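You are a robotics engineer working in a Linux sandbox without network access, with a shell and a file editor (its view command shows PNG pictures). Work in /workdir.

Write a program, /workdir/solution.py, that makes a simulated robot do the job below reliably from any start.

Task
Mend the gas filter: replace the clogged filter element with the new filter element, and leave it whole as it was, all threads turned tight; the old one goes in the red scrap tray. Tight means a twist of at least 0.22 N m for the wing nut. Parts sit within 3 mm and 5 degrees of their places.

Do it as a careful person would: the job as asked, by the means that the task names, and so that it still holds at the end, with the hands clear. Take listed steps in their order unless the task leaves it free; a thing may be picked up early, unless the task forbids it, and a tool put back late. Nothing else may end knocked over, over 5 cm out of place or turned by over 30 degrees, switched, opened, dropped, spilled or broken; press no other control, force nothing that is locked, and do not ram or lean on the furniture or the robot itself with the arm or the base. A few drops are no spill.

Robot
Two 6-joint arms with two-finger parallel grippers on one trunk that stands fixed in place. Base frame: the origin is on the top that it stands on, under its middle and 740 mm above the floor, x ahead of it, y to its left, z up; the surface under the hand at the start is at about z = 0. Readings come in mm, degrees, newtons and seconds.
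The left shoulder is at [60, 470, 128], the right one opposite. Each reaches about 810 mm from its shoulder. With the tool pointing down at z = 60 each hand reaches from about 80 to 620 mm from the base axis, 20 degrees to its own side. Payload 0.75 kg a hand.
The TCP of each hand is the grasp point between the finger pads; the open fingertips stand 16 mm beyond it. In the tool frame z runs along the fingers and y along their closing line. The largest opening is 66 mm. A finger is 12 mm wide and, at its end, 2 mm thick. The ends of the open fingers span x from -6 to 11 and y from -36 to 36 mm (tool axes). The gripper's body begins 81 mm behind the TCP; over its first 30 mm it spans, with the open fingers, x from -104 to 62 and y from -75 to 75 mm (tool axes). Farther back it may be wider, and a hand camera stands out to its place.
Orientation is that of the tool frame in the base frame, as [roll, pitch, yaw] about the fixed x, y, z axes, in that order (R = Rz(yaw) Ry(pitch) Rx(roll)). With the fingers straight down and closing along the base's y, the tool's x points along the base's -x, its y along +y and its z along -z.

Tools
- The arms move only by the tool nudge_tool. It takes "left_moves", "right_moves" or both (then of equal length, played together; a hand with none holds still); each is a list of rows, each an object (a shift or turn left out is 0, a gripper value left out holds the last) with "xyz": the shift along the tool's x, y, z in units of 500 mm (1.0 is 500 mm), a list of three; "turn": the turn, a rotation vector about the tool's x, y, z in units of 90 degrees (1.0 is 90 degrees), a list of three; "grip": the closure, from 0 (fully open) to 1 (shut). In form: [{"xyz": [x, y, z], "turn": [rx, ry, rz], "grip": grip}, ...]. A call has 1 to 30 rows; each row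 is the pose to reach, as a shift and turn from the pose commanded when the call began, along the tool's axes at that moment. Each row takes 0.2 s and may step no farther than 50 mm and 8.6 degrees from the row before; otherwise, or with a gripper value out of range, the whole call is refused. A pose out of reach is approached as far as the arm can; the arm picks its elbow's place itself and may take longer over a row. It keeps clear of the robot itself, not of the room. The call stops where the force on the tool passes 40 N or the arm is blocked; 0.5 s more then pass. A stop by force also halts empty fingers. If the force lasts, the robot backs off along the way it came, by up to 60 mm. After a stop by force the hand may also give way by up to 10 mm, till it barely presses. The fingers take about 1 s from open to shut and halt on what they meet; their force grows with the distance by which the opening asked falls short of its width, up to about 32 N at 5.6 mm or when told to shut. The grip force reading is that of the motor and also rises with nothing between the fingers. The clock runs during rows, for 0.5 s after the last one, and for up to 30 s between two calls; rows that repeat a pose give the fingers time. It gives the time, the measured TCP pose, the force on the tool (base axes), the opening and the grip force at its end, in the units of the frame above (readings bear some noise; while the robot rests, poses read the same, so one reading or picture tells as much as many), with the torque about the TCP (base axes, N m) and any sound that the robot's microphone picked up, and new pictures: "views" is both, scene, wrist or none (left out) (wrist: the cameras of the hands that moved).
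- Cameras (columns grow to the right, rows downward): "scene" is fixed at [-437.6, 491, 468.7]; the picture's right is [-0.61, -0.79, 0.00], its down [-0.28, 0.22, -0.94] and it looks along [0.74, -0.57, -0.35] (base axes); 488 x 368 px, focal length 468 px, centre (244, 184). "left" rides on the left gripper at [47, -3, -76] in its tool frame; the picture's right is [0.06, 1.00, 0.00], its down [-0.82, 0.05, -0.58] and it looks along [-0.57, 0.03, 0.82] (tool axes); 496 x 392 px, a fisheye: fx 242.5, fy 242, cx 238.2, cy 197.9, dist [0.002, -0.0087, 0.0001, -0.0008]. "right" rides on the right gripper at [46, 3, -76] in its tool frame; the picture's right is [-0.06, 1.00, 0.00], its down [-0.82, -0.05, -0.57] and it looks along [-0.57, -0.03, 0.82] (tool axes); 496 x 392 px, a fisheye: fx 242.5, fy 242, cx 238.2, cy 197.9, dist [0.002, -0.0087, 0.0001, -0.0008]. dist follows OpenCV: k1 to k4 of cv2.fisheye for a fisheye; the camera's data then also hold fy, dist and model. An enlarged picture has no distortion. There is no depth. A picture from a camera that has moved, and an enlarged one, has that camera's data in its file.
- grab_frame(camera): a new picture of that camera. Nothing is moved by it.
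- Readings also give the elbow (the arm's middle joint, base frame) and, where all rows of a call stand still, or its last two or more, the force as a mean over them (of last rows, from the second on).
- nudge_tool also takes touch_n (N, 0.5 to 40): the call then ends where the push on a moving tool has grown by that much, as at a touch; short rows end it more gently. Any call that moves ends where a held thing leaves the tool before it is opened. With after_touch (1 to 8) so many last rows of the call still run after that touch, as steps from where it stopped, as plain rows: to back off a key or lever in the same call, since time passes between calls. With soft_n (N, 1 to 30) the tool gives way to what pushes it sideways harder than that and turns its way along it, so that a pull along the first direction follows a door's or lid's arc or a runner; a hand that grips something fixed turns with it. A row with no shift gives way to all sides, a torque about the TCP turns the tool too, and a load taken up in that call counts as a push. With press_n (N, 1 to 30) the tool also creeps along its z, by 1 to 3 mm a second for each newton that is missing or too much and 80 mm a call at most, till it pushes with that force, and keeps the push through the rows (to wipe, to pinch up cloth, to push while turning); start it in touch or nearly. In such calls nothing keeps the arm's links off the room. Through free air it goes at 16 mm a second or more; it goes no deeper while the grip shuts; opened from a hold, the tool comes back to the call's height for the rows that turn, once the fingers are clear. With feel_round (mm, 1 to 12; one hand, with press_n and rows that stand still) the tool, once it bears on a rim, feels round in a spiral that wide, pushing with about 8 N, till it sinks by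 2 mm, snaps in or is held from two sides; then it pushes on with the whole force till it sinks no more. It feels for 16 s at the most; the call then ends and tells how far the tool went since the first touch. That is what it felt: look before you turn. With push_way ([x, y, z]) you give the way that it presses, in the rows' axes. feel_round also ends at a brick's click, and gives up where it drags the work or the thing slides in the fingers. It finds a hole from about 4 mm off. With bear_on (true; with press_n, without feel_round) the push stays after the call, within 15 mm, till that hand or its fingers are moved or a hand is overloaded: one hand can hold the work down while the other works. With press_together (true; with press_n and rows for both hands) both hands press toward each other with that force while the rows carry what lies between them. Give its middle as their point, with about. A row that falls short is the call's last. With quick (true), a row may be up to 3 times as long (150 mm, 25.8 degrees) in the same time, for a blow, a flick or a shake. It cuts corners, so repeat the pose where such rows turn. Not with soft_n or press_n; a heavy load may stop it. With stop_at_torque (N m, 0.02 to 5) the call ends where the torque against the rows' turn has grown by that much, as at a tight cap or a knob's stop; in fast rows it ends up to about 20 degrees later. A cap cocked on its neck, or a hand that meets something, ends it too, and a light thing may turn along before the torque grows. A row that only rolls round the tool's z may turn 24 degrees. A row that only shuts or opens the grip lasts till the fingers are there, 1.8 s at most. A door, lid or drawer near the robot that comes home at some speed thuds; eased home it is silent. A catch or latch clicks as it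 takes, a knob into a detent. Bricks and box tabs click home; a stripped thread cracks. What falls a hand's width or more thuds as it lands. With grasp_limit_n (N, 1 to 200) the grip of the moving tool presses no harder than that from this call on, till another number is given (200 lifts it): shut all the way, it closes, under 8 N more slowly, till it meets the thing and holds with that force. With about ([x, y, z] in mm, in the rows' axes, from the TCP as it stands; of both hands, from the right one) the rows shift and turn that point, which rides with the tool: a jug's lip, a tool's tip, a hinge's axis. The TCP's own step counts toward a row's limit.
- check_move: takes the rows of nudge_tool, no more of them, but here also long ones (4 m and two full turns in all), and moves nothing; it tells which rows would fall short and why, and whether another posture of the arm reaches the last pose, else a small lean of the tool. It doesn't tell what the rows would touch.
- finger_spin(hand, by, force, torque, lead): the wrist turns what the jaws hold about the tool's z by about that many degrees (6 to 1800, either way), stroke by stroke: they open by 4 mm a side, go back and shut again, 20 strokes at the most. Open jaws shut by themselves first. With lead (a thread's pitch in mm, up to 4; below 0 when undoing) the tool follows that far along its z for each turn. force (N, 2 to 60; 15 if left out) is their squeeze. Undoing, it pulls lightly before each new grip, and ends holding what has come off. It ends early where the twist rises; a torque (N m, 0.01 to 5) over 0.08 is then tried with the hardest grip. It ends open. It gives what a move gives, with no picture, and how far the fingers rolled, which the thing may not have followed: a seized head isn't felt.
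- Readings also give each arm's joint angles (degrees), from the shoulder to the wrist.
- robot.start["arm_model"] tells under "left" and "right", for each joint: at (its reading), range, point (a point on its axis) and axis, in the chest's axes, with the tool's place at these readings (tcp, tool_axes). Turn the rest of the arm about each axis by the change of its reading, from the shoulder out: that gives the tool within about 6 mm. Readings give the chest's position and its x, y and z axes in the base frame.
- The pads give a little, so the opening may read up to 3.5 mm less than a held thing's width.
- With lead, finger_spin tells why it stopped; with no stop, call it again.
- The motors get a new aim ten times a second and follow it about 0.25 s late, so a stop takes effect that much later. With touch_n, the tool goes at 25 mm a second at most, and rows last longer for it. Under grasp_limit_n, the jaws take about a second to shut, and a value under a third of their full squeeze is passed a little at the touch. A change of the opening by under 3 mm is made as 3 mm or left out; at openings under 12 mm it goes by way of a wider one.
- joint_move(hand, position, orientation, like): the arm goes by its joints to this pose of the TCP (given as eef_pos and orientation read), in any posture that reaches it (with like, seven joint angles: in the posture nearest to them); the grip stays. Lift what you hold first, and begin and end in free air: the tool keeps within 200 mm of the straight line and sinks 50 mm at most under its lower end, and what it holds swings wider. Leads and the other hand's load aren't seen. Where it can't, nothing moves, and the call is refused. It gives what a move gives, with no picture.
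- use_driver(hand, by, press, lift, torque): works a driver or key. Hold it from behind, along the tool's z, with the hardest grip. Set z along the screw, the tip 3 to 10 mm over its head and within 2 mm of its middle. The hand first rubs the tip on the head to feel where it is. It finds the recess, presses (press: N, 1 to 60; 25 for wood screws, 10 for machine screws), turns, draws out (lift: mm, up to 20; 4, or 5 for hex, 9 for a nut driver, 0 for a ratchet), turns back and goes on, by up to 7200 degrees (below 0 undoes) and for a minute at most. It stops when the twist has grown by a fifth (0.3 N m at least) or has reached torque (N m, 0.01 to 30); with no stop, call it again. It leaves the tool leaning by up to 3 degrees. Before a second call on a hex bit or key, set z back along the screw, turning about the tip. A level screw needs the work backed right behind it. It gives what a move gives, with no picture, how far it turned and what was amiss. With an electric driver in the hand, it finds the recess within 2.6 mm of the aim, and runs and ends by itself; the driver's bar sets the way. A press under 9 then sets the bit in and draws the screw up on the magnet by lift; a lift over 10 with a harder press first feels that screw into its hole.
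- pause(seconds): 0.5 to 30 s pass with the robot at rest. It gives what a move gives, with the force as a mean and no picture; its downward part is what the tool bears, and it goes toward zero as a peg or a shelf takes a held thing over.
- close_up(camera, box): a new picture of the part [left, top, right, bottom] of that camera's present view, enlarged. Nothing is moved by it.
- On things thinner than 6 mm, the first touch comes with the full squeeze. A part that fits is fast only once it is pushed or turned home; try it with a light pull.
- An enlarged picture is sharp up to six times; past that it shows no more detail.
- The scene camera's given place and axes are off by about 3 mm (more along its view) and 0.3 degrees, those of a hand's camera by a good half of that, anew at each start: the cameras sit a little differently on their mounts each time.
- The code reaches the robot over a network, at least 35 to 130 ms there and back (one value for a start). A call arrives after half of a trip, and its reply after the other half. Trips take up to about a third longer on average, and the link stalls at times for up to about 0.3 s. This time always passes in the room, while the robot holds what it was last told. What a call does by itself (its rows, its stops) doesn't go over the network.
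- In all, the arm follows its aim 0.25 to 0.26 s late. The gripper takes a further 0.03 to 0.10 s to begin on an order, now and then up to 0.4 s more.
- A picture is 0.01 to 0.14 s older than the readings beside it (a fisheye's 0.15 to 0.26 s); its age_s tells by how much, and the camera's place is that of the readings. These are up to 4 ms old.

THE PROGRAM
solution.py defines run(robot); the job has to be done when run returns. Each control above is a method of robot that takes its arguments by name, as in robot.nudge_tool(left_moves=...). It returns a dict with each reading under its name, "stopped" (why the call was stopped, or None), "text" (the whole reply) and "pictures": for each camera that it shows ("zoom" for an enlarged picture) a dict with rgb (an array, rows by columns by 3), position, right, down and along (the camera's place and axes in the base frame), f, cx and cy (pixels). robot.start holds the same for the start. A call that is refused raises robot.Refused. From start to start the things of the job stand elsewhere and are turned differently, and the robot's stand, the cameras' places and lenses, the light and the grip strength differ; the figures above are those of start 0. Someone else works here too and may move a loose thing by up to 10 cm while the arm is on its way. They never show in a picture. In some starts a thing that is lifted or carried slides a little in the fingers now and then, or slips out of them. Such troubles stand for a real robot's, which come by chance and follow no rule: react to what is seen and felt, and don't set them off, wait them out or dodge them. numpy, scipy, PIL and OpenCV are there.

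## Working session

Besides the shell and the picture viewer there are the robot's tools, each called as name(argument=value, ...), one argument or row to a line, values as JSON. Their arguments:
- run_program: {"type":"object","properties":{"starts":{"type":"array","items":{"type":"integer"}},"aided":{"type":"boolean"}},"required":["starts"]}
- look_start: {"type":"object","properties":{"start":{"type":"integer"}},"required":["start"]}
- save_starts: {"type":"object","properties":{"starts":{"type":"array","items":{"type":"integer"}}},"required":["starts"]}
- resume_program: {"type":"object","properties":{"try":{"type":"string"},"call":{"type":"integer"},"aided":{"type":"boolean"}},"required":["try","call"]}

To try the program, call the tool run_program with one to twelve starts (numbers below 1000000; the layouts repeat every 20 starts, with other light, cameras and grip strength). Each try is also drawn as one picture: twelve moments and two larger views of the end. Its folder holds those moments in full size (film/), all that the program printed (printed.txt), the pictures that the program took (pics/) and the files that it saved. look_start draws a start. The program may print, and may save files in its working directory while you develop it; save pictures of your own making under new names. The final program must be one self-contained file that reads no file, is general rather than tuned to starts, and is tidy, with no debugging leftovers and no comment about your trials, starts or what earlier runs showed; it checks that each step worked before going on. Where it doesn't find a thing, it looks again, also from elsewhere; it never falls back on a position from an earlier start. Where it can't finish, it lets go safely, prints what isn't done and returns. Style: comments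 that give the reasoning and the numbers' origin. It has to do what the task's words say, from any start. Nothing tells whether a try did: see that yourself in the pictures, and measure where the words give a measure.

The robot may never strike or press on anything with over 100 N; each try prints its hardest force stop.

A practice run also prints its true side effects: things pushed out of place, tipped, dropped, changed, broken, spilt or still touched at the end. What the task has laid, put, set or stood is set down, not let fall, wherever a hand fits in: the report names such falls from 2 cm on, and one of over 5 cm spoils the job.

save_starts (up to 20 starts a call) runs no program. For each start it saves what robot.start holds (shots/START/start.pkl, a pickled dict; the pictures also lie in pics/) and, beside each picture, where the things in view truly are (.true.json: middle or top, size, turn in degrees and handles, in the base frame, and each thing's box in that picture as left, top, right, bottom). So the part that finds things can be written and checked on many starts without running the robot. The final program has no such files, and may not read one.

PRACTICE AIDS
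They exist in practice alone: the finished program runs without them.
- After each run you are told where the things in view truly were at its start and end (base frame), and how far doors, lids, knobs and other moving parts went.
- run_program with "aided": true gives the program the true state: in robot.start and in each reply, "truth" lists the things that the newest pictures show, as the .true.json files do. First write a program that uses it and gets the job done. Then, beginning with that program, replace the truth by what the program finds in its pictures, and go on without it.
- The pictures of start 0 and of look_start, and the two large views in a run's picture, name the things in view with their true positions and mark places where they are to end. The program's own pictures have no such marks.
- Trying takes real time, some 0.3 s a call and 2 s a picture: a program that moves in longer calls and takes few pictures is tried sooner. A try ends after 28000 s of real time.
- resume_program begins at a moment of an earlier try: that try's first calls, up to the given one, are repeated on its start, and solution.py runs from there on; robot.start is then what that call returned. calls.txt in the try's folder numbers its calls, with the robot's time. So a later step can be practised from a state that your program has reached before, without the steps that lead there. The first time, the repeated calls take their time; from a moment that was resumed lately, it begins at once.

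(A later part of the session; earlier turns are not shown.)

run_program(
  starts=[41,43,44,45,50,52,53,55,56,58,59,74],
)

```text
start 41: the program ran to its end; ended at 697 s after 555 calls; force stops 0; side effects: none; picture: runs/023_start41/film.png
truly, at the start (base frame, mm): new filter element middle [173.0, -227.0, 16.0], turned -140.0 degrees; filter bowl middle [170.0, -60.0, 77.0], turned -90.0 degrees; red fibre washer middle [170.0, -60.0, 101.0], turned -90.0 degrees; wing nut middle [170.0, -60.0, 112.0], turned -90.0 degrees; scrap top [102.0, 165.0, 4.0], turned -111.0 degrees; leaflet middle [421.0, -52.0, 133.0], turned -88.0 degrees; washer stand middle [230.0, -300.0, 13.0], turned -90.0 degrees; red scrap tray middle [102.0, 165.0, 15.0], turned -111.0 degrees; length of timber middle [560.0, -520.0, 19.0], turned -94.0 degrees
truly, at the end (base frame, mm): new filter element middle [170.0, -60.0, 70.0], turned -143.0 degrees; filter bowl middle [170.0, -60.0, 77.0], turned -21.0 degrees; red fibre washer middle [170.0, -60.0, 101.0], turned -92.0 degrees; wing nut middle [170.0, -60.0, 112.0], turned -2.0 degrees; clogged filter element middle [105.0, 169.0, 20.0], turned -87.0 degrees; scrap top [102.0, 165.0, 4.0], turned -111.0 degrees; washer stand middle [228.0, -301.0, 13.0], turned -90.0 degrees; leaflet middle [421.0, -52.0, 133.0], turned -88.0 degrees; red scrap tray middle [102.0, 165.0, 15.0], turned -111.0 degrees
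The wing nut is tight, with a twist of about 0.38 N m.
The filter is mended.

start 43: the program ran to its end; ended at 698 s after 569 calls; force stops 0; side effects: none; picture: runs/023_start43/film.png
truly, at the start (base frame, mm): new filter element middle [308.0, -163.0, 16.0], turned -82.0 degrees; filter bowl middle [270.0, -60.0, 77.0], turned -90.0 degrees; red fibre washer middle [270.0, -60.0, 101.0], turned -90.0 degrees; wing nut middle [270.0, -60.0, 112.0], turned -90.0 degrees; scrap top [316.0, 162.0, 4.0], turned -79.0 degrees; red scrap tray middle [316.0, 162.0, 15.0], turned -79.0 degrees; leaflet middle [538.0, 60.0, 133.0], turned -79.0 degrees; washer stand middle [330.0, -300.0, 13.0], turned -90.0 degrees
truly, at the end (base frame, mm): new filter element middle [270.0, -60.0, 70.0], turned -39.0 degrees; filter bowl middle [270.0, -59.0, 77.0], turned -90.0 degrees; red fibre washer middle [270.0, -59.0, 101.0], turned -60.0 degrees; wing nut middle [270.0, -60.0, 112.0], turned -15.0 degrees; clogged filter element middle [316.0, 158.0, 20.0], turned -32.0 degrees; scrap top [315.0, 162.0, 4.0], turned -79.0 degrees; washer stand middle [329.0, -300.0, 13.0], turned -90.0 degrees; leaflet middle [538.0, 60.0, 133.0], turned -79.0 degrees; red scrap tray middle [315.0, 162.0, 15.0], turned -79.0 degrees
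The wing nut is tight, with a twist of about 0.40 N m.
The filter is mended.

start 44: the program ran to its end; ended at 682 s after 535 calls; force stops 0; side effects: none; picture: runs/023_start44/film.png
truly, at the start (base frame, mm): new filter element middle [158.0, -249.0, 16.0], turned 173.0 degrees; filter bowl middle [170.0, -110.0, 77.0], turned -90.0 degrees; red fibre washer middle [170.0, -110.0, 101.0], turned -90.0 degrees; wing nut middle [170.0, -110.0, 112.0], turned -90.0 degrees; scrap top [108.0, 181.0, 4.0], turned -55.0 degrees; washer stand middle [230.0, -350.0, 13.0], turned -90.0 degrees; pipe tee middle [560.0, 450.0, 24.0], turned -65.0 degrees; length of timber middle [560.0, -570.0, 19.0], turned -94.0 degrees
truly, at the end (base frame, mm): new filter element middle [170.0, -110.0, 70.0], turned -116.0 degrees; filter bowl middle [319.0, -271.0, 23.0], turned 89.0 degrees; red fibre washer middle [231.0, -349.0, 23.0], turned -91.0 degrees; wing nut middle [60.0, -237.0, 10.0], turned 156.0 degrees; clogged filter element middle [108.0, 180.0, 20.0], turned -144.0 degrees; scrap top [108.0, 181.0, 4.0], turned -55.0 degrees; washer stand middle [230.0, -350.0, 13.0], turned -90.0 degrees; leaflet middle [361.0, 20.0, 133.0], turned -95.0 degrees; pipe tee middle [560.0, 450.0, 24.0], turned -65.0 degrees; red scrap tray middle [108.0, 181.0, 15.0], turned -55.0 degrees
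Stopped: the bowl could not be picked up. Not done: put the bowl back; put the washer back; screw the wing nut on tight.

start 45: the program ran to its end; ended at 706 s after 583 calls; force stops 0; side effects: none; picture: runs/023_start45/film.png
truly, at the start (base frame, mm): new filter element middle [89.0, -261.0, 16.0], turned 122.0 degrees; filter bowl middle [220.0, -60.0, 77.0], turned -90.0 degrees; red fibre washer middle [220.0, -60.0, 101.0], turned -90.0 degrees; wing nut middle [220.0, -60.0, 112.0], turned -90.0 degrees; scrap top [121.0, 240.0, 4.0], turned -107.0 degrees; leaflet middle [470.0, 65.0, 133.0], turned -96.0 degrees; washer stand middle [280.0, -300.0, 13.0], turned -90.0 degrees; red scrap tray middle [121.0, 240.0, 15.0], turned -107.0 degrees
truly, at the end (base frame, mm): new filter element middle [220.0, -60.0, 70.0], turned 129.0 degrees; filter bowl middle [220.0, -59.0, 77.0], turned -90.0 degrees; red fibre washer middle [220.0, -59.0, 101.0], turned -133.0 degrees; wing nut middle [220.0, -60.0, 112.0], turned -13.0 degrees; clogged filter element middle [118.0, 226.0, 20.0], turned -119.0 degrees; scrap top [121.0, 228.0, 4.0], turned -108.0 degrees; washer stand middle [280.0, -300.0, 13.0], turned -90.0 degrees; leaflet middle [470.0, 65.0, 133.0], turned -96.0 degrees; red scrap tray middle [121.0, 228.0, 15.0], turned -108.0 degrees; pipe tee middle [611.0, 500.0, 24.0], turned -65.0 degrees
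The wing nut is tight, with a twist of about 0.36 N m.
The filter is mended.

start 50: the program ran to its end; ended at 685 s after 545 calls; force stops 0; side effects: none; picture: runs/023_start50/film.png
truly, at the start (base frame, mm): new filter element middle [186.0, -286.0, 16.0], turned -115.0 degrees; filter bowl middle [270.0, -160.0, 77.0], turned -90.0 degrees; red fibre washer middle [270.0, -160.0, 101.0], turned -90.0 degrees; wing nut middle [270.0, -160.0, 112.0], turned -90.0 degrees; scrap top [157.0, 88.0, 4.0], turned -117.0 degrees; washer stand middle [330.0, -400.0, 13.0], turned -90.0 degrees; pipe tee middle [661.0, 400.0, 24.0], turned -65.0 degrees; leaflet middle [493.0, -44.0, 133.0], turned -100.0 degrees
truly, at the end (base frame, mm): filter bowl middle [270.0, -161.0, 77.0], turned -89.0 degrees; red fibre washer middle [270.0, -161.0, 101.0], turned -90.0 degrees; wing nut middle [270.0, -160.0, 112.0], turned -24.0 degrees; clogged filter element middle [163.0, 100.0, 20.0], turned -93.0 degrees; scrap top [157.0, 88.0, 4.0], turned -117.0 degrees; washer stand middle [329.0, -400.0, 13.0], turned -90.0 degrees; leaflet middle [493.0, -44.0, 133.0], turned -100.0 degrees; pipe tee middle [661.0, 400.0, 24.0], turned -65.0 degrees; red scrap tray middle [157.0, 88.0, 15.0], turned -117.0 degrees
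The wing nut is tight, with a twist of about 0.37 N m.
The filter is mended.

start 52: the program ran to its end; ended at 372 s after 334 calls; force stops 0; side effects: none; picture: runs/023_start52/film.png
truly, at the start (base frame, mm): new filter element middle [264.0, -180.0, 16.0], turned 39.0 degrees; filter bowl middle [170.0, -160.0, 77.0], turned -90.0 degrees; red fibre washer middle [170.0, -160.0, 101.0], turned -90.0 degrees; wing nut middle [170.0, -160.0, 112.0], turned -90.0 degrees; washer stand middle [230.0, -400.0, 13.0], turned -90.0 degrees; pipe tee middle [561.0, 400.0, 24.0], turned -65.0 degrees; leaflet middle [446.0, -144.0, 133.0], turned -103.0 degrees; length of timber middle [560.0, -620.0, 19.0], turned -94.0 degrees
truly, at the end (base frame, mm): new filter element middle [264.0, -180.0, 16.0], turned 39.0 degrees; filter bowl middle [169.0, -161.0, 97.0], turned -90.0 degrees; red fibre washer middle [231.0, -400.0, 23.0], turned -72.0 degrees; clogged filter element middle [170.0, -159.0, 70.0], turned -90.0 degrees; scrap top [126.0, 131.0, 4.0], turned -76.0 degrees; washer stand middle [230.0, -400.0, 13.0], turned -90.0 degrees; pipe tee middle [561.0, 400.0, 24.0], turned -65.0 degrees; leaflet middle [446.0, -144.0, 133.0], turned -103.0 degrees; red scrap tray middle [126.0, 131.0, 15.0], turned -76.0 degrees
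Stopped: not found: bowl. Not done: take the bowl off; put the clogged element in the scrap tray; put the new element in; put the bowl back; put the washer back; screw the wing nut on tight.

start 53: the program ran to its end; ended at 793 s after 620 calls; force stops 0; side effects: none; picture: runs/023_start53/film.png
truly, at the start (base frame, mm): new filter element middle [366.0, -23.0, 16.0], turned -163.0 degrees; filter bowl middle [270.0, -60.0, 77.0], turned -90.0 degrees; red fibre washer middle [270.0, -60.0, 101.0], turned -90.0 degrees; wing nut middle [270.0, -60.0, 112.0], turned -90.0 degrees; scrap top [212.0, 194.0, 4.0], turned -123.0 degrees; leaflet middle [538.0, -78.0, 133.0], turned -92.0 degrees; red scrap tray middle [212.0, 194.0, 15.0], turned -123.0 degrees; washer stand middle [330.0, -300.0, 13.0], turned -90.0 degrees
truly, at the end (base frame, mm): new filter element middle [270.0, -60.0, 70.0], turned 122.0 degrees; filter bowl middle [270.0, -61.0, 77.0], turned -85.0 degrees; red fibre washer middle [271.0, -61.0, 101.0], turned -88.0 degrees; wing nut middle [270.0, -60.0, 112.0], turned -20.0 degrees; clogged filter element middle [216.0, 200.0, 20.0], turned -167.0 degrees; scrap top [212.0, 194.0, 4.0], turned -123.0 degrees; washer stand middle [330.0, -302.0, 13.0], turned -90.0 degrees; leaflet middle [538.0, -78.0, 133.0], turned -92.0 degrees; red scrap tray middle [212.0, 194.0, 15.0], turned -123.0 degrees
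The wing nut is tight, with a twist of about 0.39 N m.
The filter is mended.

start 55: the program ran to its end; ended at 735 s after 573 calls; force stops 0; side effects: none; picture: runs/023_start55/film.png
truly, at the start (base frame, mm): new filter element middle [145.0, -307.0, 16.0], turned -49.0 degrees; filter bowl middle [220.0, -160.0, 77.0], turned -90.0 degrees; red fibre washer middle [220.0, -160.0, 101.0], turned -90.0 degrees; wing nut middle [220.0, -160.0, 112.0], turned -90.0 degrees; scrap top [203.0, 117.0, 4.0], turned -124.0 degrees; washer stand middle [280.0, -400.0, 13.0], turned -90.0 degrees; pipe tee middle [611.0, 400.0, 24.0], turned -65.0 degrees; length of timber middle [610.0, -620.0, 19.0], turned -94.0 degrees
truly, at the end (base frame, mm): new filter element middle [220.0, -160.0, 70.0], turned -48.0 degrees; filter bowl middle [219.0, -160.0, 77.0], turned -90.0 degrees; red fibre washer middle [220.0, -159.0, 101.0], turned -88.0 degrees; wing nut middle [220.0, -160.0, 112.0], turned -11.0 degrees; clogged filter element middle [206.0, 122.0, 20.0], turned -89.0 degrees; scrap top [203.0, 117.0, 4.0], turned -124.0 degrees; washer stand middle [279.0, -400.0, 13.0], turned -90.0 degrees; pipe tee middle [611.0, 400.0, 24.0], turned -65.0 degrees; leaflet middle [517.0, -107.0, 133.0], turned -81.0 degrees; red scrap tray middle [203.0, 117.0, 15.0], turned -124.0 degrees
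The wing nut is tight, with a twist of about 0.37 N m.
The filter is mended.

start 56: the program ran to its end; ended at 721 s after 587 calls; force stops 0; side effects: none; picture: runs/023_start56/film.png
truly, at the start (base frame, mm): new filter element middle [224.0, -190.0, 16.0], turned -145.0 degrees; filter bowl middle [270.0, -60.0, 77.0], turned -90.0 degrees; red fibre washer middle [270.0, -60.0, 101.0], turned -90.0 degrees; wing nut middle [270.0, -60.0, 112.0], turned -90.0 degrees; scrap top [169.0, 193.0, 4.0], turned -117.0 degrees; red scrap tray middle [169.0, 193.0, 15.0], turned -117.0 degrees; leaflet middle [521.0, -48.0, 133.0], turned -99.0 degrees; washer stand middle [330.0, -300.0, 13.0], turned -90.0 degrees
truly, at the end (base frame, mm): new filter element middle [270.0, -60.0, 70.0], turned -76.0 degrees; filter bowl middle [269.0, -60.0, 77.0], turned -69.0 degrees; red fibre washer middle [270.0, -59.0, 101.0], turned -87.0 degrees; wing nut middle [270.0, -60.0, 112.0], turned -14.0 degrees; clogged filter element middle [169.0, 181.0, 20.0], turned -102.0 degrees; scrap top [169.0, 192.0, 4.0], turned -117.0 degrees; washer stand middle [330.0, -300.0, 13.0], turned -90.0 degrees; leaflet middle [521.0, -48.0, 133.0], turned -99.0 degrees; red scrap tray middle [169.0, 192.0, 15.0], turned -117.0 degrees
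The wing nut is tight, with a twist of about 0.37 N m.
The filter is mended.

start 58: the program ran to its end; ended at 709 s after 557 calls; force stops 0; side effects: none; picture: runs/023_start58/film.png
truly, at the start (base frame, mm): new filter element middle [321.0, -61.0, 16.0], turned -103.0 degrees; filter bowl middle [220.0, -110.0, 77.0], turned -90.0 degrees; red fibre washer middle [220.0, -110.0, 101.0], turned -90.0 degrees; wing nut middle [220.0, -110.0, 112.0], turned -90.0 degrees; scrap top [117.0, 151.0, 4.0], turned -60.0 degrees; leaflet middle [518.0, -42.0, 133.0], turned -108.0 degrees; red scrap tray middle [117.0, 151.0, 15.0], turned -60.0 degrees; washer stand middle [280.0, -350.0, 13.0], turned -90.0 degrees
truly, at the end (base frame, mm): new filter element middle [219.0, -110.0, 70.0], turned -149.0 degrees; filter bowl middle [219.0, -110.0, 77.0], turned -90.0 degrees; red fibre washer middle [220.0, -110.0, 101.0], turned -90.0 degrees; wing nut middle [220.0, -110.0, 112.0], turned -10.0 degrees; clogged filter element middle [118.0, 153.0, 20.0], turned -86.0 degrees; scrap top [117.0, 151.0, 4.0], turned -60.0 degrees; washer stand middle [281.0, -349.0, 13.0], turned -90.0 degrees; leaflet middle [518.0, -42.0, 133.0], turned -108.0 degrees; red scrap tray middle [117.0, 151.0, 15.0], turned -60.0 degrees; pipe tee middle [611.0, 450.0, 24.0], turned -65.0 degrees
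The wing nut is tight, with a twist of about 0.38 N m.
The filter is mended.

start 59: the program ran to its end; ended at 690 s after 553 calls; force stops 0; side effects: none; picture: runs/023_start59/film.png
truly, at the start (base frame, mm): new filter element middle [212.0, -302.0, 16.0], turned 105.0 degrees; filter bowl middle [220.0, -160.0, 77.0], turned -90.0 degrees; red fibre washer middle [220.0, -160.0, 101.0], turned -90.0 degrees; wing nut middle [220.0, -160.0, 112.0], turned -90.0 degrees; scrap top [131.0, 130.0, 4.0], turned -118.0 degrees; washer stand middle [280.0, -400.0, 13.0], turned -90.0 degrees; pipe tee middle [610.0, 400.0, 24.0], turned -65.0 degrees; leaflet middle [533.0, -38.0, 133.0], turned -69.0 degrees
truly, at the end (base frame, mm): new filter element middle [220.0, -160.0, 70.0], turned 101.0 degrees; filter bowl middle [220.0, -159.0, 77.0], turned 130.0 degrees; red fibre washer middle [220.0, -159.0, 101.0], turned -90.0 degrees; wing nut middle [220.0, -160.0, 112.0], turned -10.0 degrees; clogged filter element middle [136.0, 140.0, 20.0], turned -87.0 degrees; scrap top [131.0, 130.0, 4.0], turned -118.0 degrees; washer stand middle [280.0, -400.0, 13.0], turned -90.0 degrees; leaflet middle [533.0, -38.0, 133.0], turned -69.0 degrees; pipe tee middle [610.0, 400.0, 24.0], turned -65.0 degrees
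The wing nut is tight, with a twist of about 0.37 N m.
The filter is mended.

start 74: the program ran to its end; ended at 789 s after 644 calls; force stops 1, the hardest at 40 N; side effects: none; picture: runs/023_start74/film.png
truly, at the start (base frame, mm): new filter element middle [227.0, -148.0, 16.0], turned -49.0 degrees; filter bowl middle [270.0, 40.0, 77.0], turned -90.0 degrees; red fibre washer middle [270.0, 40.0, 101.0], turned -90.0 degrees; wing nut middle [270.0, 40.0, 112.0], turned -90.0 degrees; scrap top [139.0, 223.0, 4.0], turned -122.0 degrees; washer stand middle [330.0, -200.0, 13.0], turned -90.0 degrees; red scrap tray middle [139.0, 223.0, 15.0], turned -122.0 degrees; leaflet middle [568.0, 137.0, 133.0], turned -73.0 degrees
truly, at the end (base frame, mm): new filter element middle [270.0, 40.0, 70.0], turned -49.0 degrees; filter bowl middle [271.0, 40.0, 77.0], turned 92.0 degrees; red fibre washer middle [270.0, 41.0, 101.0], turned -88.0 degrees; wing nut middle [270.0, 40.0, 112.0], turned -25.0 degrees; clogged filter element middle [140.0, 223.0, 20.0], turned -12.0 degrees; scrap top [139.0, 223.0, 4.0], turned -122.0 degrees; washer stand middle [331.0, -199.0, 13.0], turned -90.0 degrees; leaflet middle [568.0, 137.0, 133.0], turned -73.0 degrees; red scrap tray middle [139.0, 223.0, 15.0], turned -122.0 degrees
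The wing nut is tight, with a twist of about 0.38 N m.
The filter is mended.
```

```bash
cd /workdir && python3 dev/sum.py 023
```

```text
41 tray [0.0]/[0.99]; left 0.06
43 slide[262] clogged element -0.1 2.7 -1; score[259] -6.0; n_lower 6; over -4.7; tray [0.0]/[0.95]; left 0.1
44 lean[338] 10.0; lean[358] 10.03; lean[378] 10.0; lean[396] 10.09; lean[417] 10.0; lean[437] 10.16; lean[459] 10.0; lean[479] 10.39; lean[499] 10.0; lean[518] 9.97; score[225] 0.0; tray [0.0]/[0.95]
45 slide[308] new element -0.5 5.6 -0; score[274] -13.0; tray [0.0]/[1.0]; left 0.07
50 tray [0.0]/[0.99]; left 0.07
52 [228] MISHAP a part slipped out of the fingers ; tray []/[]; spot ×30
53 lean[282] 10.0; score[256] -1.0; tray [0.0]/[1.0]; left 0.07
55 tray [0.0]/[1.0]; left 0.06
56 score[280] -4.0; tray [0.0]/[0.97]; left 0.06
58 tray [0.0]/[1.0]; left 0.07
59 tray [0.0]/[0.98]; left 0.07
74 [191] MISHAP the hand met something on its way ; score[284] -10.0; tray [0.0]/[1.0]; left 0.03; passed its limit×2
```

```bash
cd /workdir && wc -l src/*.py dev/hook.py dev/main.py && cat build.sh && cat dev/main.py && cat dev/hook.py
```

```text
   86 src/10_geometry.py
  206 src/20_vision.py
   86 src/30_shapes.py
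  247 src/40_hand.py
   56 src/45_room.py
  335 src/50_job.py
  208 src/60_carry.py
  310 src/70_job.py
   57 dev/hook.py
    7 dev/main.py
 1598 total
cd /workdir; cat src/*.py dev/hook.py $1 > solution.py; python3 -m py_compile solution.py
def run(robot):
    robot=Spy(robot)
    job=Job(robot);_state['job']=job
    try:
        job.mend()
    except Exception as e:
        log(traceback.format_exc());print('CRASH',repr(e)[:200])

import os, pickle, time, traceback
from PIL import Image
np.set_printoptions(precision=2, suppress=True, linewidth=220)
_out = open('dbg.txt', 'a') if '_start' in os.path.basename(os.getcwd()) else None
_state = {'n': 0, 'calls': 0, 'job': None, 'truth': None}
def draw_fit(fit, scale=1):
    v0 = fit.parts[0][0]
    im = cv2.resize(np.clip(v0.rgb, 0, 255).astype(np.uint8), None, fx=scale, fy=scale, interpolation=cv2.INTER_CUBIC)
    for (v, V, *_), e in zip(fit.parts, fit.edges):
        if v.rgb is not v0.rgb: continue
        a, b, t = Edges._outline(v, V)
        for pts, col in ((v.project(V[a] * (1 - t) + V[b] * t), (255, 0, 255)), (e.pixels, (0, 255, 0))):
            for p in pts:
                if np.abs(p).max() < 2000: cv2.circle(im, tuple(int(x) for x in np.round((p + .5) * scale - .5)), 0 if scale < 2 else 1, col, -1)
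    return im
def log(*a, fit=None, data=None):
    tag = ''
    if _out and fit is not None:
        os.makedirs('fits', exist_ok=True); _state['n'] += 1
        tag = 'fits/%03d_%s.jpg' % (_state['n'], str(a[0]).split()[0]); Image.fromarray(draw_fit(fit)).save(tag, quality=92)
    if _out and data is not None:
        os.makedirs('data', exist_ok=True); _state['n'] += 1
        t = 'data/%03d_%s.pkl' % (_state['n'], str(a[0]).split()[0]); pickle.dump(data, open(t, 'wb')); tag += ' ' + t
    print('[%d]' % _state['calls'], *[round(float(x), 2) if isinstance(x, (float, np.floating)) else x for x in a], tag, file=_out, flush=True)
class Spy:
    def __init__(s, robot): s._r = robot; s.start = robot.start; s.Refused = robot.Refused; s.truth = {}; s._take(robot.start)
    def _take(s, r):
        for t in r.get('truth') or []: s.truth[t['name']] = t
    def __getattr__(s, n):
        f = getattr(s._r, n)
        def g(**k):
            r = f(**k); _state['calls'] += 1; s._take(r)
            extra = [l for l in r.get('text', '').split('\n') if not l.startswith(('clock', 'left_', 'right_', 'chest', 'right joints', 'left joints')) and 'f, cx and cy' not in l and 'stops so far' not in l and l.strip()]
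            if r.get('stopped') or (extra and n not in ('grab_frame', 'close_up')): log('  >>', n, r.get('stopped'), extra)
            return r
        return g
def show(h, tag=''):
    log(tag, 'pos', h.pos, 'rot', rotvec(h.axes @ DOWN.T), 'F', h.force, 'T', h.torque, 'w', h.opening, h.reply.get('right_gripper_force'), 'q6', h.q[5], 't', h.reply['clock'])
def side(robot, P, half=25, names=()):
    v = View(robot.start['pictures']['scene']); u = v.project(P)[0]
    r = robot.close_up(camera='scene', box=[int(u[0] - half * 1.33), int(u[1] - half), int(u[0] + half * 1.33), int(u[1] + half)])
    for t in r.get('truth') or []:
        if any(n in t['name'] for n in names): log('   truth', t['name'], t.get('centre'), 'yaw', t['yaw'], 'tilt', t.get('tilt'), t.get('foot_top_z'))
def keep_data(view, extra=None):
    j = _state['job']
    return dict(view=view.__dict__, extra=extra, pos=j.hand.pos, axes=j.hand.axes, opening=j.hand.opening, stud=j.stud, valve_axes=j.valve_axes, truth=dict(j.robot.truth))
def peek(job, thing=None):
    if not job.robot.truth: return
    P = job.hand.read_pos + job.hand.read_axes @ [0, 0, 20]
    v = View(job.robot.start['pictures']['scene']); u = np.clip(v.project(P)[0], 45, v.size - 45)
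    r = job.robot.close_up(camera='scene', box=[int(u[0] - 40), int(u[1] - 30), int(u[0] + 40), int(u[1] + 30)])
    job.robot.grab_frame(camera='right')
    for t in job.robot.truth.values():
        key = (t.get('centre'), t['yaw'], t.get('tilt'))
        if _state.get(t['name']) != key: log('      truth', t['name'], t.get('centre'), 'yaw', t['yaw'], 'tilt', t.get('tilt'), t.get('foot_top_z'))
        _state[t['name']] = key
```

```bash
cd /workdir && cat src/10_geometry.py src/20_vision.py src/30_shapes.py
```

```text
import copy

import cv2
import numpy as np
from scipy import ndimage
from scipy.spatial.transform import Rotation

# ---------------------------------------------------------------- geometry
# Lengths are in mm and angles in degrees throughout.

DOWN = np.diag([-1.0, 1.0, -1.0])   # tool axes with the fingers straight down, closing along y
UP = np.array([0.0, 0.0, 1.0])


def rotation(vector):
    return Rotation.from_rotvec(np.radians(vector)).as_matrix()


def rotvec(matrix):
    return np.degrees(Rotation.from_matrix(matrix).as_rotvec())


def about_z(angle):
    return rotation([0, 0, angle])


def wrap(angle, period=360):
    return (angle + period / 2) % period - period / 2


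def upright(yaw):
    """Tool axes with the fingers straight down, turned counter-clockwise by yaw."""
    return about_z(yaw) @ DOWN


def yaw_of(axes):
    """The yaw of a hand that points down."""
    return np.degrees(np.arctan2(-axes[1, 0], -axes[0, 0]))


def lean_of(axes):
    """How far the fingers are from pointing straight down."""
    return angle_between(axes[:, 2], -UP)


def swing(a, b):
    """The shortest turn that takes the unit vector a to b."""
    axis = np.cross(a, b)
    return rotation(axis / (np.linalg.norm(axis) + 1e-9) * angle_between(a, b))


def angle_between(a, b):
    return np.degrees(np.arctan2(np.linalg.norm(np.cross(a, b)), np.dot(a, b)))


def ramp(x, zero, one):
    return np.clip((x - zero) / (one - zero), 0, 1)


def at_height(point, z):
    return np.array([point[0], point[1], z], float)


def apart(a, b):
    """Distance as seen from above."""
    return np.linalg.norm((np.asarray(a) - b)[..., :2], axis=-1)


def ring(r, z, x=0, y=0, n=48):
    a = np.arange(n) * 2 * np.pi / n
    return np.c_[x + r * np.cos(a), y + r * np.sin(a), np.full(n, float(z))]


def cylinder(r, z0, z1, x=0, y=0, n=48):
    return np.r_[ring(r, z0, x, y, n), ring(r, z1, x, y, n)]


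def box(x0, x1, y0, y1, z0, z1):
    return np.array([[x, y, z] for x in (x0, x1) for y in (y0, y1) for z in (z0, z1)], float)


def rounded_box(x0, x1, y0, y1, z0, z1, r):
    ball = np.concatenate([ring(r * np.cos(a), r * np.sin(a), n=8) for a in np.radians([-80, -40, 0, 40, 80])])
    return (box(x0 + r, x1 - r, y0 + r, y1 - r, z0 + r, z1 - r)[:, None] + ball).reshape(-1, 3)


# ---------------------------------------------------------------- pictures

TABLE_RGB = np.array([80.0, 120.0, 122.0])   # each picture is scaled till the teal top reads this

# Linear colour mixes that fall across an edge; being linear, blur does not shift their steepest point.
CUES = {'teal': (-1, .5, .5), 'yellow': (.5, .5, -1), 'green': (-.5, 1, -.5), 'red': (1, -.5, -.5),
        'light': (1 / 3, 1 / 3, 1 / 3)}
CUES.update({'-' + name: tuple(-x for x in mix) for name, mix in list(CUES.items())})


def colour(names, rgb):
    """How well (0 to 1) pixels match one of the named colours. Hues are shares of the brightness,
    so that shade does not change them; 'yellow' also takes in brass and wood."""
    r, g, b = rgb[..., 0], rgb[..., 1], rgb[..., 2]
    mean = (r + g + b) / 3
    s = mean + 10
    tests = {
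        'teal': lambda: ramp((np.minimum(g, b) - r) / s, .10, .22) * ramp(np.abs(g - b) / s, .25, .15),
        'yellow': lambda: (ramp((np.minimum(r, g) - b) / s, .15, .32) * ramp((r - g) / s, -.1, 0)
                           * ramp((r - g) / s, .65, .5)),
        'green': lambda: ramp((g - np.maximum(r, b)) / s, .08, .2),
        'red': lambda: ramp((r - g) / s, .35, .6) * ramp((g - b) / s, .35, .2),
        'grey': lambda: ramp((rgb.max(-1) - rgb.min(-1)) / s, .25, .12) * ramp(mean, 38, 55),
        'brown': lambda: ramp((r - b) / s, .08, .18) * ramp((r - g) / s, .55, .4) * ramp(mean, 125, 100),
        'dark': lambda: ramp(mean, 60, 40),
        'any': lambda: np.ones_like(mean),
    }
    return np.max([1 - tests[n[1:]]() if n[0] == '-' else tests[n]() for n in names.split()], axis=0)


class View:
    """A picture, balanced on the table's colour, and the pose of its camera."""

    def __init__(self, picture, gain=(1, 1, 1)):
        self.pos = np.array(picture['position'], float)
        u, _, vt = np.linalg.svd(np.c_[picture['right'], picture['down'], picture['along']])
        self.axes = u @ vt
        self.f = np.array([picture['f'], picture.get('fy', picture['f'])])
        self.centre = np.array([picture['cx'], picture['cy']]) - 0.5   # pixel middles lie on whole numbers here
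        self.dist = picture['dist'] if picture.get('model') == 'fisheye' else None
        rgb = picture['rgb'].astype(np.float32)
        few = rgb[::3, ::3]
        table = colour('teal', few) > 0.5
        self.gain = TABLE_RGB / np.median(few[table], axis=0) if table.mean() > 0.05 else np.array(gain)
        self.rgb = (rgb * self.gain).astype(np.float32)
        self.size = np.array(rgb.shape[1::-1])

    def moved(self, change, pivot):
        """The same picture with its camera shifted by change[:3] and turned by change[3:] about pivot."""
        other, turn = copy.copy(self), rotation(change[3:6])
        other.pos, other.axes = pivot + change[:3] + turn @ (self.pos - pivot), turn @ self.axes
        return other

    def _bend(self, angle):
        return 1 + sum(k * angle ** (2 * i + 2) for i, k in enumerate(self.dist))

    def project(self, points):
        d = (np.atleast_2d(points) - self.pos) @ self.axes
        if self.dist is None:
            return self.centre + self.f * d[:, :2] / np.maximum(d[:, 2:], 1e-3)
        r = np.hypot(d[:, 0], d[:, 1]) + 1e-9
        angle = np.minimum(np.arctan2(r, d[:, 2]), 1.5)
        return self.centre + self.f * d[:, :2] * (angle * self._bend(angle) / r)[:, None]

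    def scale(self, point):
        """Pixels a mm at that point."""
        return self.f[0] / np.linalg.norm(point - self.pos)

    def rays(self, pixels):
        x = (np.atleast_2d(pixels) - self.centre) / self.f
        if self.dist is None:
            d = np.c_[x, np.ones(len(x))]
        else:
            angle = bent = np.linalg.norm(x, axis=1) + 1e-9
            for _ in range(5):
                angle = bent / self._bend(angle)
            d = np.c_[x * (np.sin(angle) / bent)[:, None], np.cos(angle)]
        return (d / np.linalg.norm(d, axis=1)[:, None]) @ self.axes.T

    def on_plane(self, pixels, z):
        d = self.rays(pixels)
        return self.pos + d * ((z - self.pos[2]) / np.minimum(d[:, 2], -1e-3))[:, None]

    def shows(self, pixels, margin=3):
        inside = ((pixels >= margin) & (pixels <= self.size - 1 - margin)).all(-1)
        if self.dist is not None:   # the fisheye's circle ends at about 1 rad from its axis
            inside &= np.linalg.norm((pixels - self.centre) / self.f, axis=-1) < 0.98
        return inside

    def sample(self, pixels):
        flat = pixels.reshape(-1, 2).astype(np.float32)
        padded = np.r_[flat, np.zeros((-len(flat) % 1000, 2), np.float32)].reshape(-1, 1000, 2)
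        rgb = cv2.remap(self.rgb, padded, None, cv2.INTER_LINEAR)
        return rgb.reshape(-1, 3)[:len(flat)].reshape(pixels.shape[:-1] + (3,))

    def match(self, names, points):
        """How well the picture shows that colour at each of these points in space (0 outside it)."""
        pixels = self.project(points.reshape(-1, 3))
        return (colour(names, self.sample(pixels)) * self.shows(pixels)).reshape(points.shape[:-1])

    def blobs(self, mask, least=12):
        """The pixels (column, row) of each connected patch of the mask, the largest first."""
        labels, _ = ndimage.label(mask)
        found = [np.argwhere(labels[where] == k + 1)[:, ::-1] + [where[1].start, where[0].start]
                 for k, where in enumerate(ndimage.find_objects(labels))]
        return sorted((b for b in found if len(b) >= least), key=len, reverse=True)


class Edges:
    """Where a picture shows the outline of a convex solid, searched within `reach` pixels of where it
    is expected. An edge counts only with the right colours on both sides, which rules out hidden stretches."""

    def __init__(self, view, solid, inside, outside, cue, reach):
        self.a, self.b, self.share = self._outline(view, solid)
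        points = self.points(solid)
        pixels = view.project(points)
        along = view.project(points + (solid[self.b] - solid[self.a]) * 1e-3) - pixels
        along /= np.linalg.norm(along, axis=1)[:, None] + 1e-12
        self.normal, self.pixels, self.weight = np.c_[along[:, 1], -along[:, 0]], pixels, np.zeros(len(pixels))
        seen = view.shows(pixels)
        self.expected = int(seen.sum())
        if not self.expected:
            self._keep(seen)
            return
        steps = np.arange(-2 * (reach + 4), 2 * (reach + 4) + 1) / 2   # half-pixel steps, outward
        profile = np.mean([view.sample((pixels + along * k)[:, None] + self.normal[:, None] * steps[:, None])
                           for k in (-1, 0, 1)], axis=0)
        fall = profile[:, 6:-10] - profile[:, 10:-6] + 0.5 * (profile[:, 7:-9] - profile[:, 9:-7])
        fall = np.sqrt((fall ** 2).mean(-1)) if cue == 'any' else fall @ np.array(CUES[cue])
        gate = (ndimage.uniform_filter1d(colour(inside, profile), 3, axis=1)[:, 3:-13]
                * ndimage.uniform_filter1d(colour(outside, profile), 3, axis=1)[:, 13:-3])
        steps = steps[8:-8]
        score = fall * gate * (1 - 0.3 * (steps / reach) ** 2)
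        row, k, last = np.arange(len(pixels)), score.argmax(1), len(steps) - 1
        for _ in range(3):   # the gate may pull the best score off the steepest point: climb to it
            near = np.clip(k[:, None] + [-1, 0, 1], 0, last)
            k = near[row, fall[row[:, None], near].argmax(1)]
        good = seen & (k > 0) & (k < last) & (score.max(1) > 8)   # 8: above the cameras' grain
        k = np.clip(k, 1, last - 1)
        left, top, right = fall[row, k - 1], fall[row, k], fall[row, k + 1]
        offset = steps[k] + 0.25 * np.clip((left - right) / np.minimum(left - 2 * top + right, -1e-6), -1, 1)
        self.pixels, self.weight = pixels + self.normal * offset[:, None], np.minimum(score.max(1) / 20, 1)
        self._keep(good)

    @staticmethod
    def _outline(view, solid):
        """Points 4 pixels apart round the silhouette, each as two corners and a share of the way between."""
        d = solid - view.pos
        ahead = d.mean(0) / np.linalg.norm(d.mean(0))
        right = np.cross(view.axes[:, 1], ahead)
        right /= np.linalg.norm(right)
        flat = np.c_[d @ right, d @ np.cross(ahead, right)] / np.maximum(d @ ahead, 1)[:, None]
        a = cv2.convexHull((flat * 1000).astype(np.float32), returnPoints=False)[:, 0]
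        b = np.roll(a, -1)
        length = np.clip(np.linalg.norm(view.project(solid[b]) - view.project(solid[a]), axis=1), 1e-6, 1500)
        start = np.r_[0, np.cumsum(length)]
        place = np.arange(2, start[-1], 4)
        k = np.searchsorted(start, place, side='right') - 1
        return a[k], b[k], ((place - start[k]) / length[k])[:, None]

    def _keep(self, which):
        for name in ('a', 'b', 'share', 'pixels', 'normal', 'weight'):
            setattr(self, name, getattr(self, name)[which])

    def points(self, solid):
        return solid[self.a] * (1 - self.share) + solid[self.b] * self.share

    def misses(self, view, solid):
        return ((view.project(self.points(solid)) - self.pixels) * self.normal).sum(1)


class Fit:
    """Fits the numbers x so that model outlines lie on a picture's edges, from coarse to fine.
    scene(x) lists (view, solid, colour inside, colour outside, cue); x is held to its start within sigma."""

    def __init__(self, scene, start, sigma, reaches):
        start, prior = np.array(start, float), np.diag(1 / np.array(sigma, float) ** 2)
        x = start.copy()
        for reach in reaches:
            edges = [Edges(*part, reach) for part in scene(x)]
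            weight = np.concatenate([e.weight for e in edges])

            def misses(y):
                return np.concatenate([e.misses(*part[:2]) for e, part in zip(edges, scene(y))])

            for round_ in range(4):
                miss = misses(x)
                if round_ % 2 == 0:
                    slope = np.stack([(misses(x + 0.01 * unit) - miss) / 0.01 for unit in np.eye(len(x))], 1)
                width = max(0.6, 0.6 * reach / (round_ + 1))   # edges much farther off are something else's
                w = weight / (1 + (miss / width) ** 2) ** 2 / max(width, 1) ** 2
                self.information = slope.T @ (slope * w[:, None]) + prior
                x -= np.linalg.solve(self.information, slope.T @ (w * miss) + prior @ (x - start))
        self.x, self.edges, self.parts = x, edges, scene(x)
        # An edge is hit within 1.2 pixels or, from close by, within the 0.3 mm that the shapes are good to.
        self.hits = np.array([(np.abs(e.misses(view, solid)) < max(1.2, 0.3 * view.scale(solid[0]))).sum()
                              for e, (view, solid, *_) in zip(edges, self.parts)])
        self.shares = self.hits / np.maximum([e.expected for e in edges], 1)
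        self.spread = np.sqrt(np.diag(np.linalg.inv(self.information)))


def placed(view, shape, origin, axes=np.eye(3)):
    """The parts of a shape, put at that pose, as Fit takes them."""
    return [(view, solid @ axes.T + origin, *colours) for solid, *colours in shape]


# ---------------------------------------------------------------- the things
# Each shape lists convex solids with the colours inside and outside their outline and the cue of that edge.
# Sizes are measured from enlarged pictures, to about 0.2 mm.

# The fixed valve: origin on the table under the stud, y toward the green coil.
VALVE = [(box(-50, 50, -75, 125, 0, 4.4), 'grey dark', 'teal', '-teal'),                        # plate
         (cylinder(6.3, 79.9, 85.1, 0, 72.3, n=6), 'yellow', 'green', 'red'),                   # coil's nut
         (cylinder(28.8, 45, 60.5), 'yellow', 'grey dark teal', 'yellow'),                      # cup
         (box(-19.5, 19.5, -30.7, 97.5, 20.8, 45.8), 'yellow', 'grey dark teal', 'yellow'),     # body
         (rounded_box(-16.9, 16.9, 55.6, 89.2, 46, 79.5, 3.4), 'green', 'grey dark', 'green')]  # coil
VALVE += [(cylinder(6.35, 4.4, 6.2, x, y, n=24), 'yellow', 'grey dark', 'yellow')               # bolts' washers
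          for x in (-37.1, 37.1) for y in (-60.05, 110.4)]

CUP_FLOOR, BOWL_TOP, NUT_SEAT, STUD_TOP = 54, 100, 103, 109   # heights over the table
PEG_FOOT, PEG_TOP = 21, 25                                      # the same on the washer's stand

TIP = 16     # the fingertips stand this far beyond the TCP
PAD_X = 3.5  # and their middle lies this far along the tool's x


def finger_shape(opening, length=22):
    """The wedge-shaped ends of both fingers, in the tool frame: 10 mm wide and 1.6 thick at the tip."""
    return [(np.array([[PAD_X + side * (5 + 0.185 * up), sign * (opening / 2 + outer * (1.6 + 0.474 * up)), TIP - up]
                       for up in (0, length) for side in (-1, 1) for outer in (0, 1)]), 'grey dark', 'teal', '-teal')
            for sign in (-1, 1)]


class Thing:
    """How a thing looks and is held, and where it was last seen. Its origin is the middle of its foot.
    marks: rings (colour, radius, height) that pick it out in a wide picture; shape: its outlines, for Fit;
    width: the opening that it is held with; tips: how far over its foot the fingertips go; squeeze: in N;
    seat: the height of its foot in the whole filter; entry: that height when its hole meets the stud."""

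    def __init__(self, name, radius, height, marks, shape, width=0, tips=0, squeeze=0, seat=0, entry=STUD_TOP):
        self.name, self.radius, self.height, self.marks, self.shape = name, radius, height, marks, shape
        self.width, self.tips, self.squeeze, self.seat, self.entry = width, tips, squeeze, seat, entry
        self.place, self.yaw = None, 0.0
        self.on_stud = False
        self.grip = None   # while it is held: its origin and axes in the tool frame


def new_element():
    """Its top shows a yellow ring between two black rims."""
    return Thing('new element', 17, 32, [('yellow', 12.3, 32), ('-yellow', 3, 32), ('teal', 30, 32)],
                 [(ring(15.15, 32), 'yellow', '-yellow', 'yellow'), (ring(9.45, 32), '-yellow', 'yellow', '-yellow'),
                  (cylinder(17, 0, 31.5), '-teal', 'teal', '-teal')], width=32.7, tips=15, squeeze=15, seat=CUP_FLOOR)


def clogged_element():
    """It is dark all over, so only its silhouette is used."""
    return Thing('clogged element', 17, 32, [('dark brown', 12.3, 32), ('dark brown', 8, 20), ('teal', 32, 16)],
                 [(cylinder(17, 0, 31.5), 'dark brown', 'any', '-light')],
                 width=32.7, tips=15, squeeze=15, seat=CUP_FLOOR)


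def wing_nut():
    """Its steel sides mirror the table, so only the faces that look upward are used. The wings lie along x."""
    return Thing('wing nut', 18, 19, [('grey', 5.2, 9), ('teal dark', 1, 9), ('teal', 12, 9)],
                 [(np.r_[ring(7.5, 8.2), ring(6.7, 9)], 'grey', 'teal dark', '-teal'),
                  (ring(3.3, 9), 'any', '-teal', 'any')]
                 + [(box(side * 10.9, side * 16.8, -1.4, 1.4, 19.2, 19.2), '-teal', 'any', 'any') for side in (-1, 1)],
                 width=13.2, tips=1.5, squeeze=200, seat=NUT_SEAT)


def fibre_washer():
    return Thing('washer', 11, 2.5, [('red', 7.5, 2.5), ('-red', 15, 2.5), ('-red', 1, 2.5)],
                 [(cylinder(10.95, 0, 2.4), 'red', '-red', 'red')],
                 width=20.4, tips=-4.5, squeeze=30, seat=BOWL_TOP)


def filter_bowl():
    return Thing('bowl', 24, 46, [('grey', 18, 39), ('grey', 11, 39), ('teal', 31, 39)],
                 [(np.r_[ring(24.05, 38.3), ring(23.4, 39)], 'grey', 'any', 'any'),
                  (ring(3.45, 46), 'any', '-teal', 'any')],
                 width=47.1, tips=20, squeeze=28, seat=CUP_FLOOR, entry=STUD_TOP - 36)


def washer_stand():
    return Thing('washer stand', 35, 25, [('yellow', 19, 12), ('teal', 43, 6)],
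                 [(box(-25, 25, -25, 25, 0, 11.7), 'yellow', 'teal', '-teal')])


def scrap_tray():
    return Thing('scrap tray', 85, 30, [], [])
```

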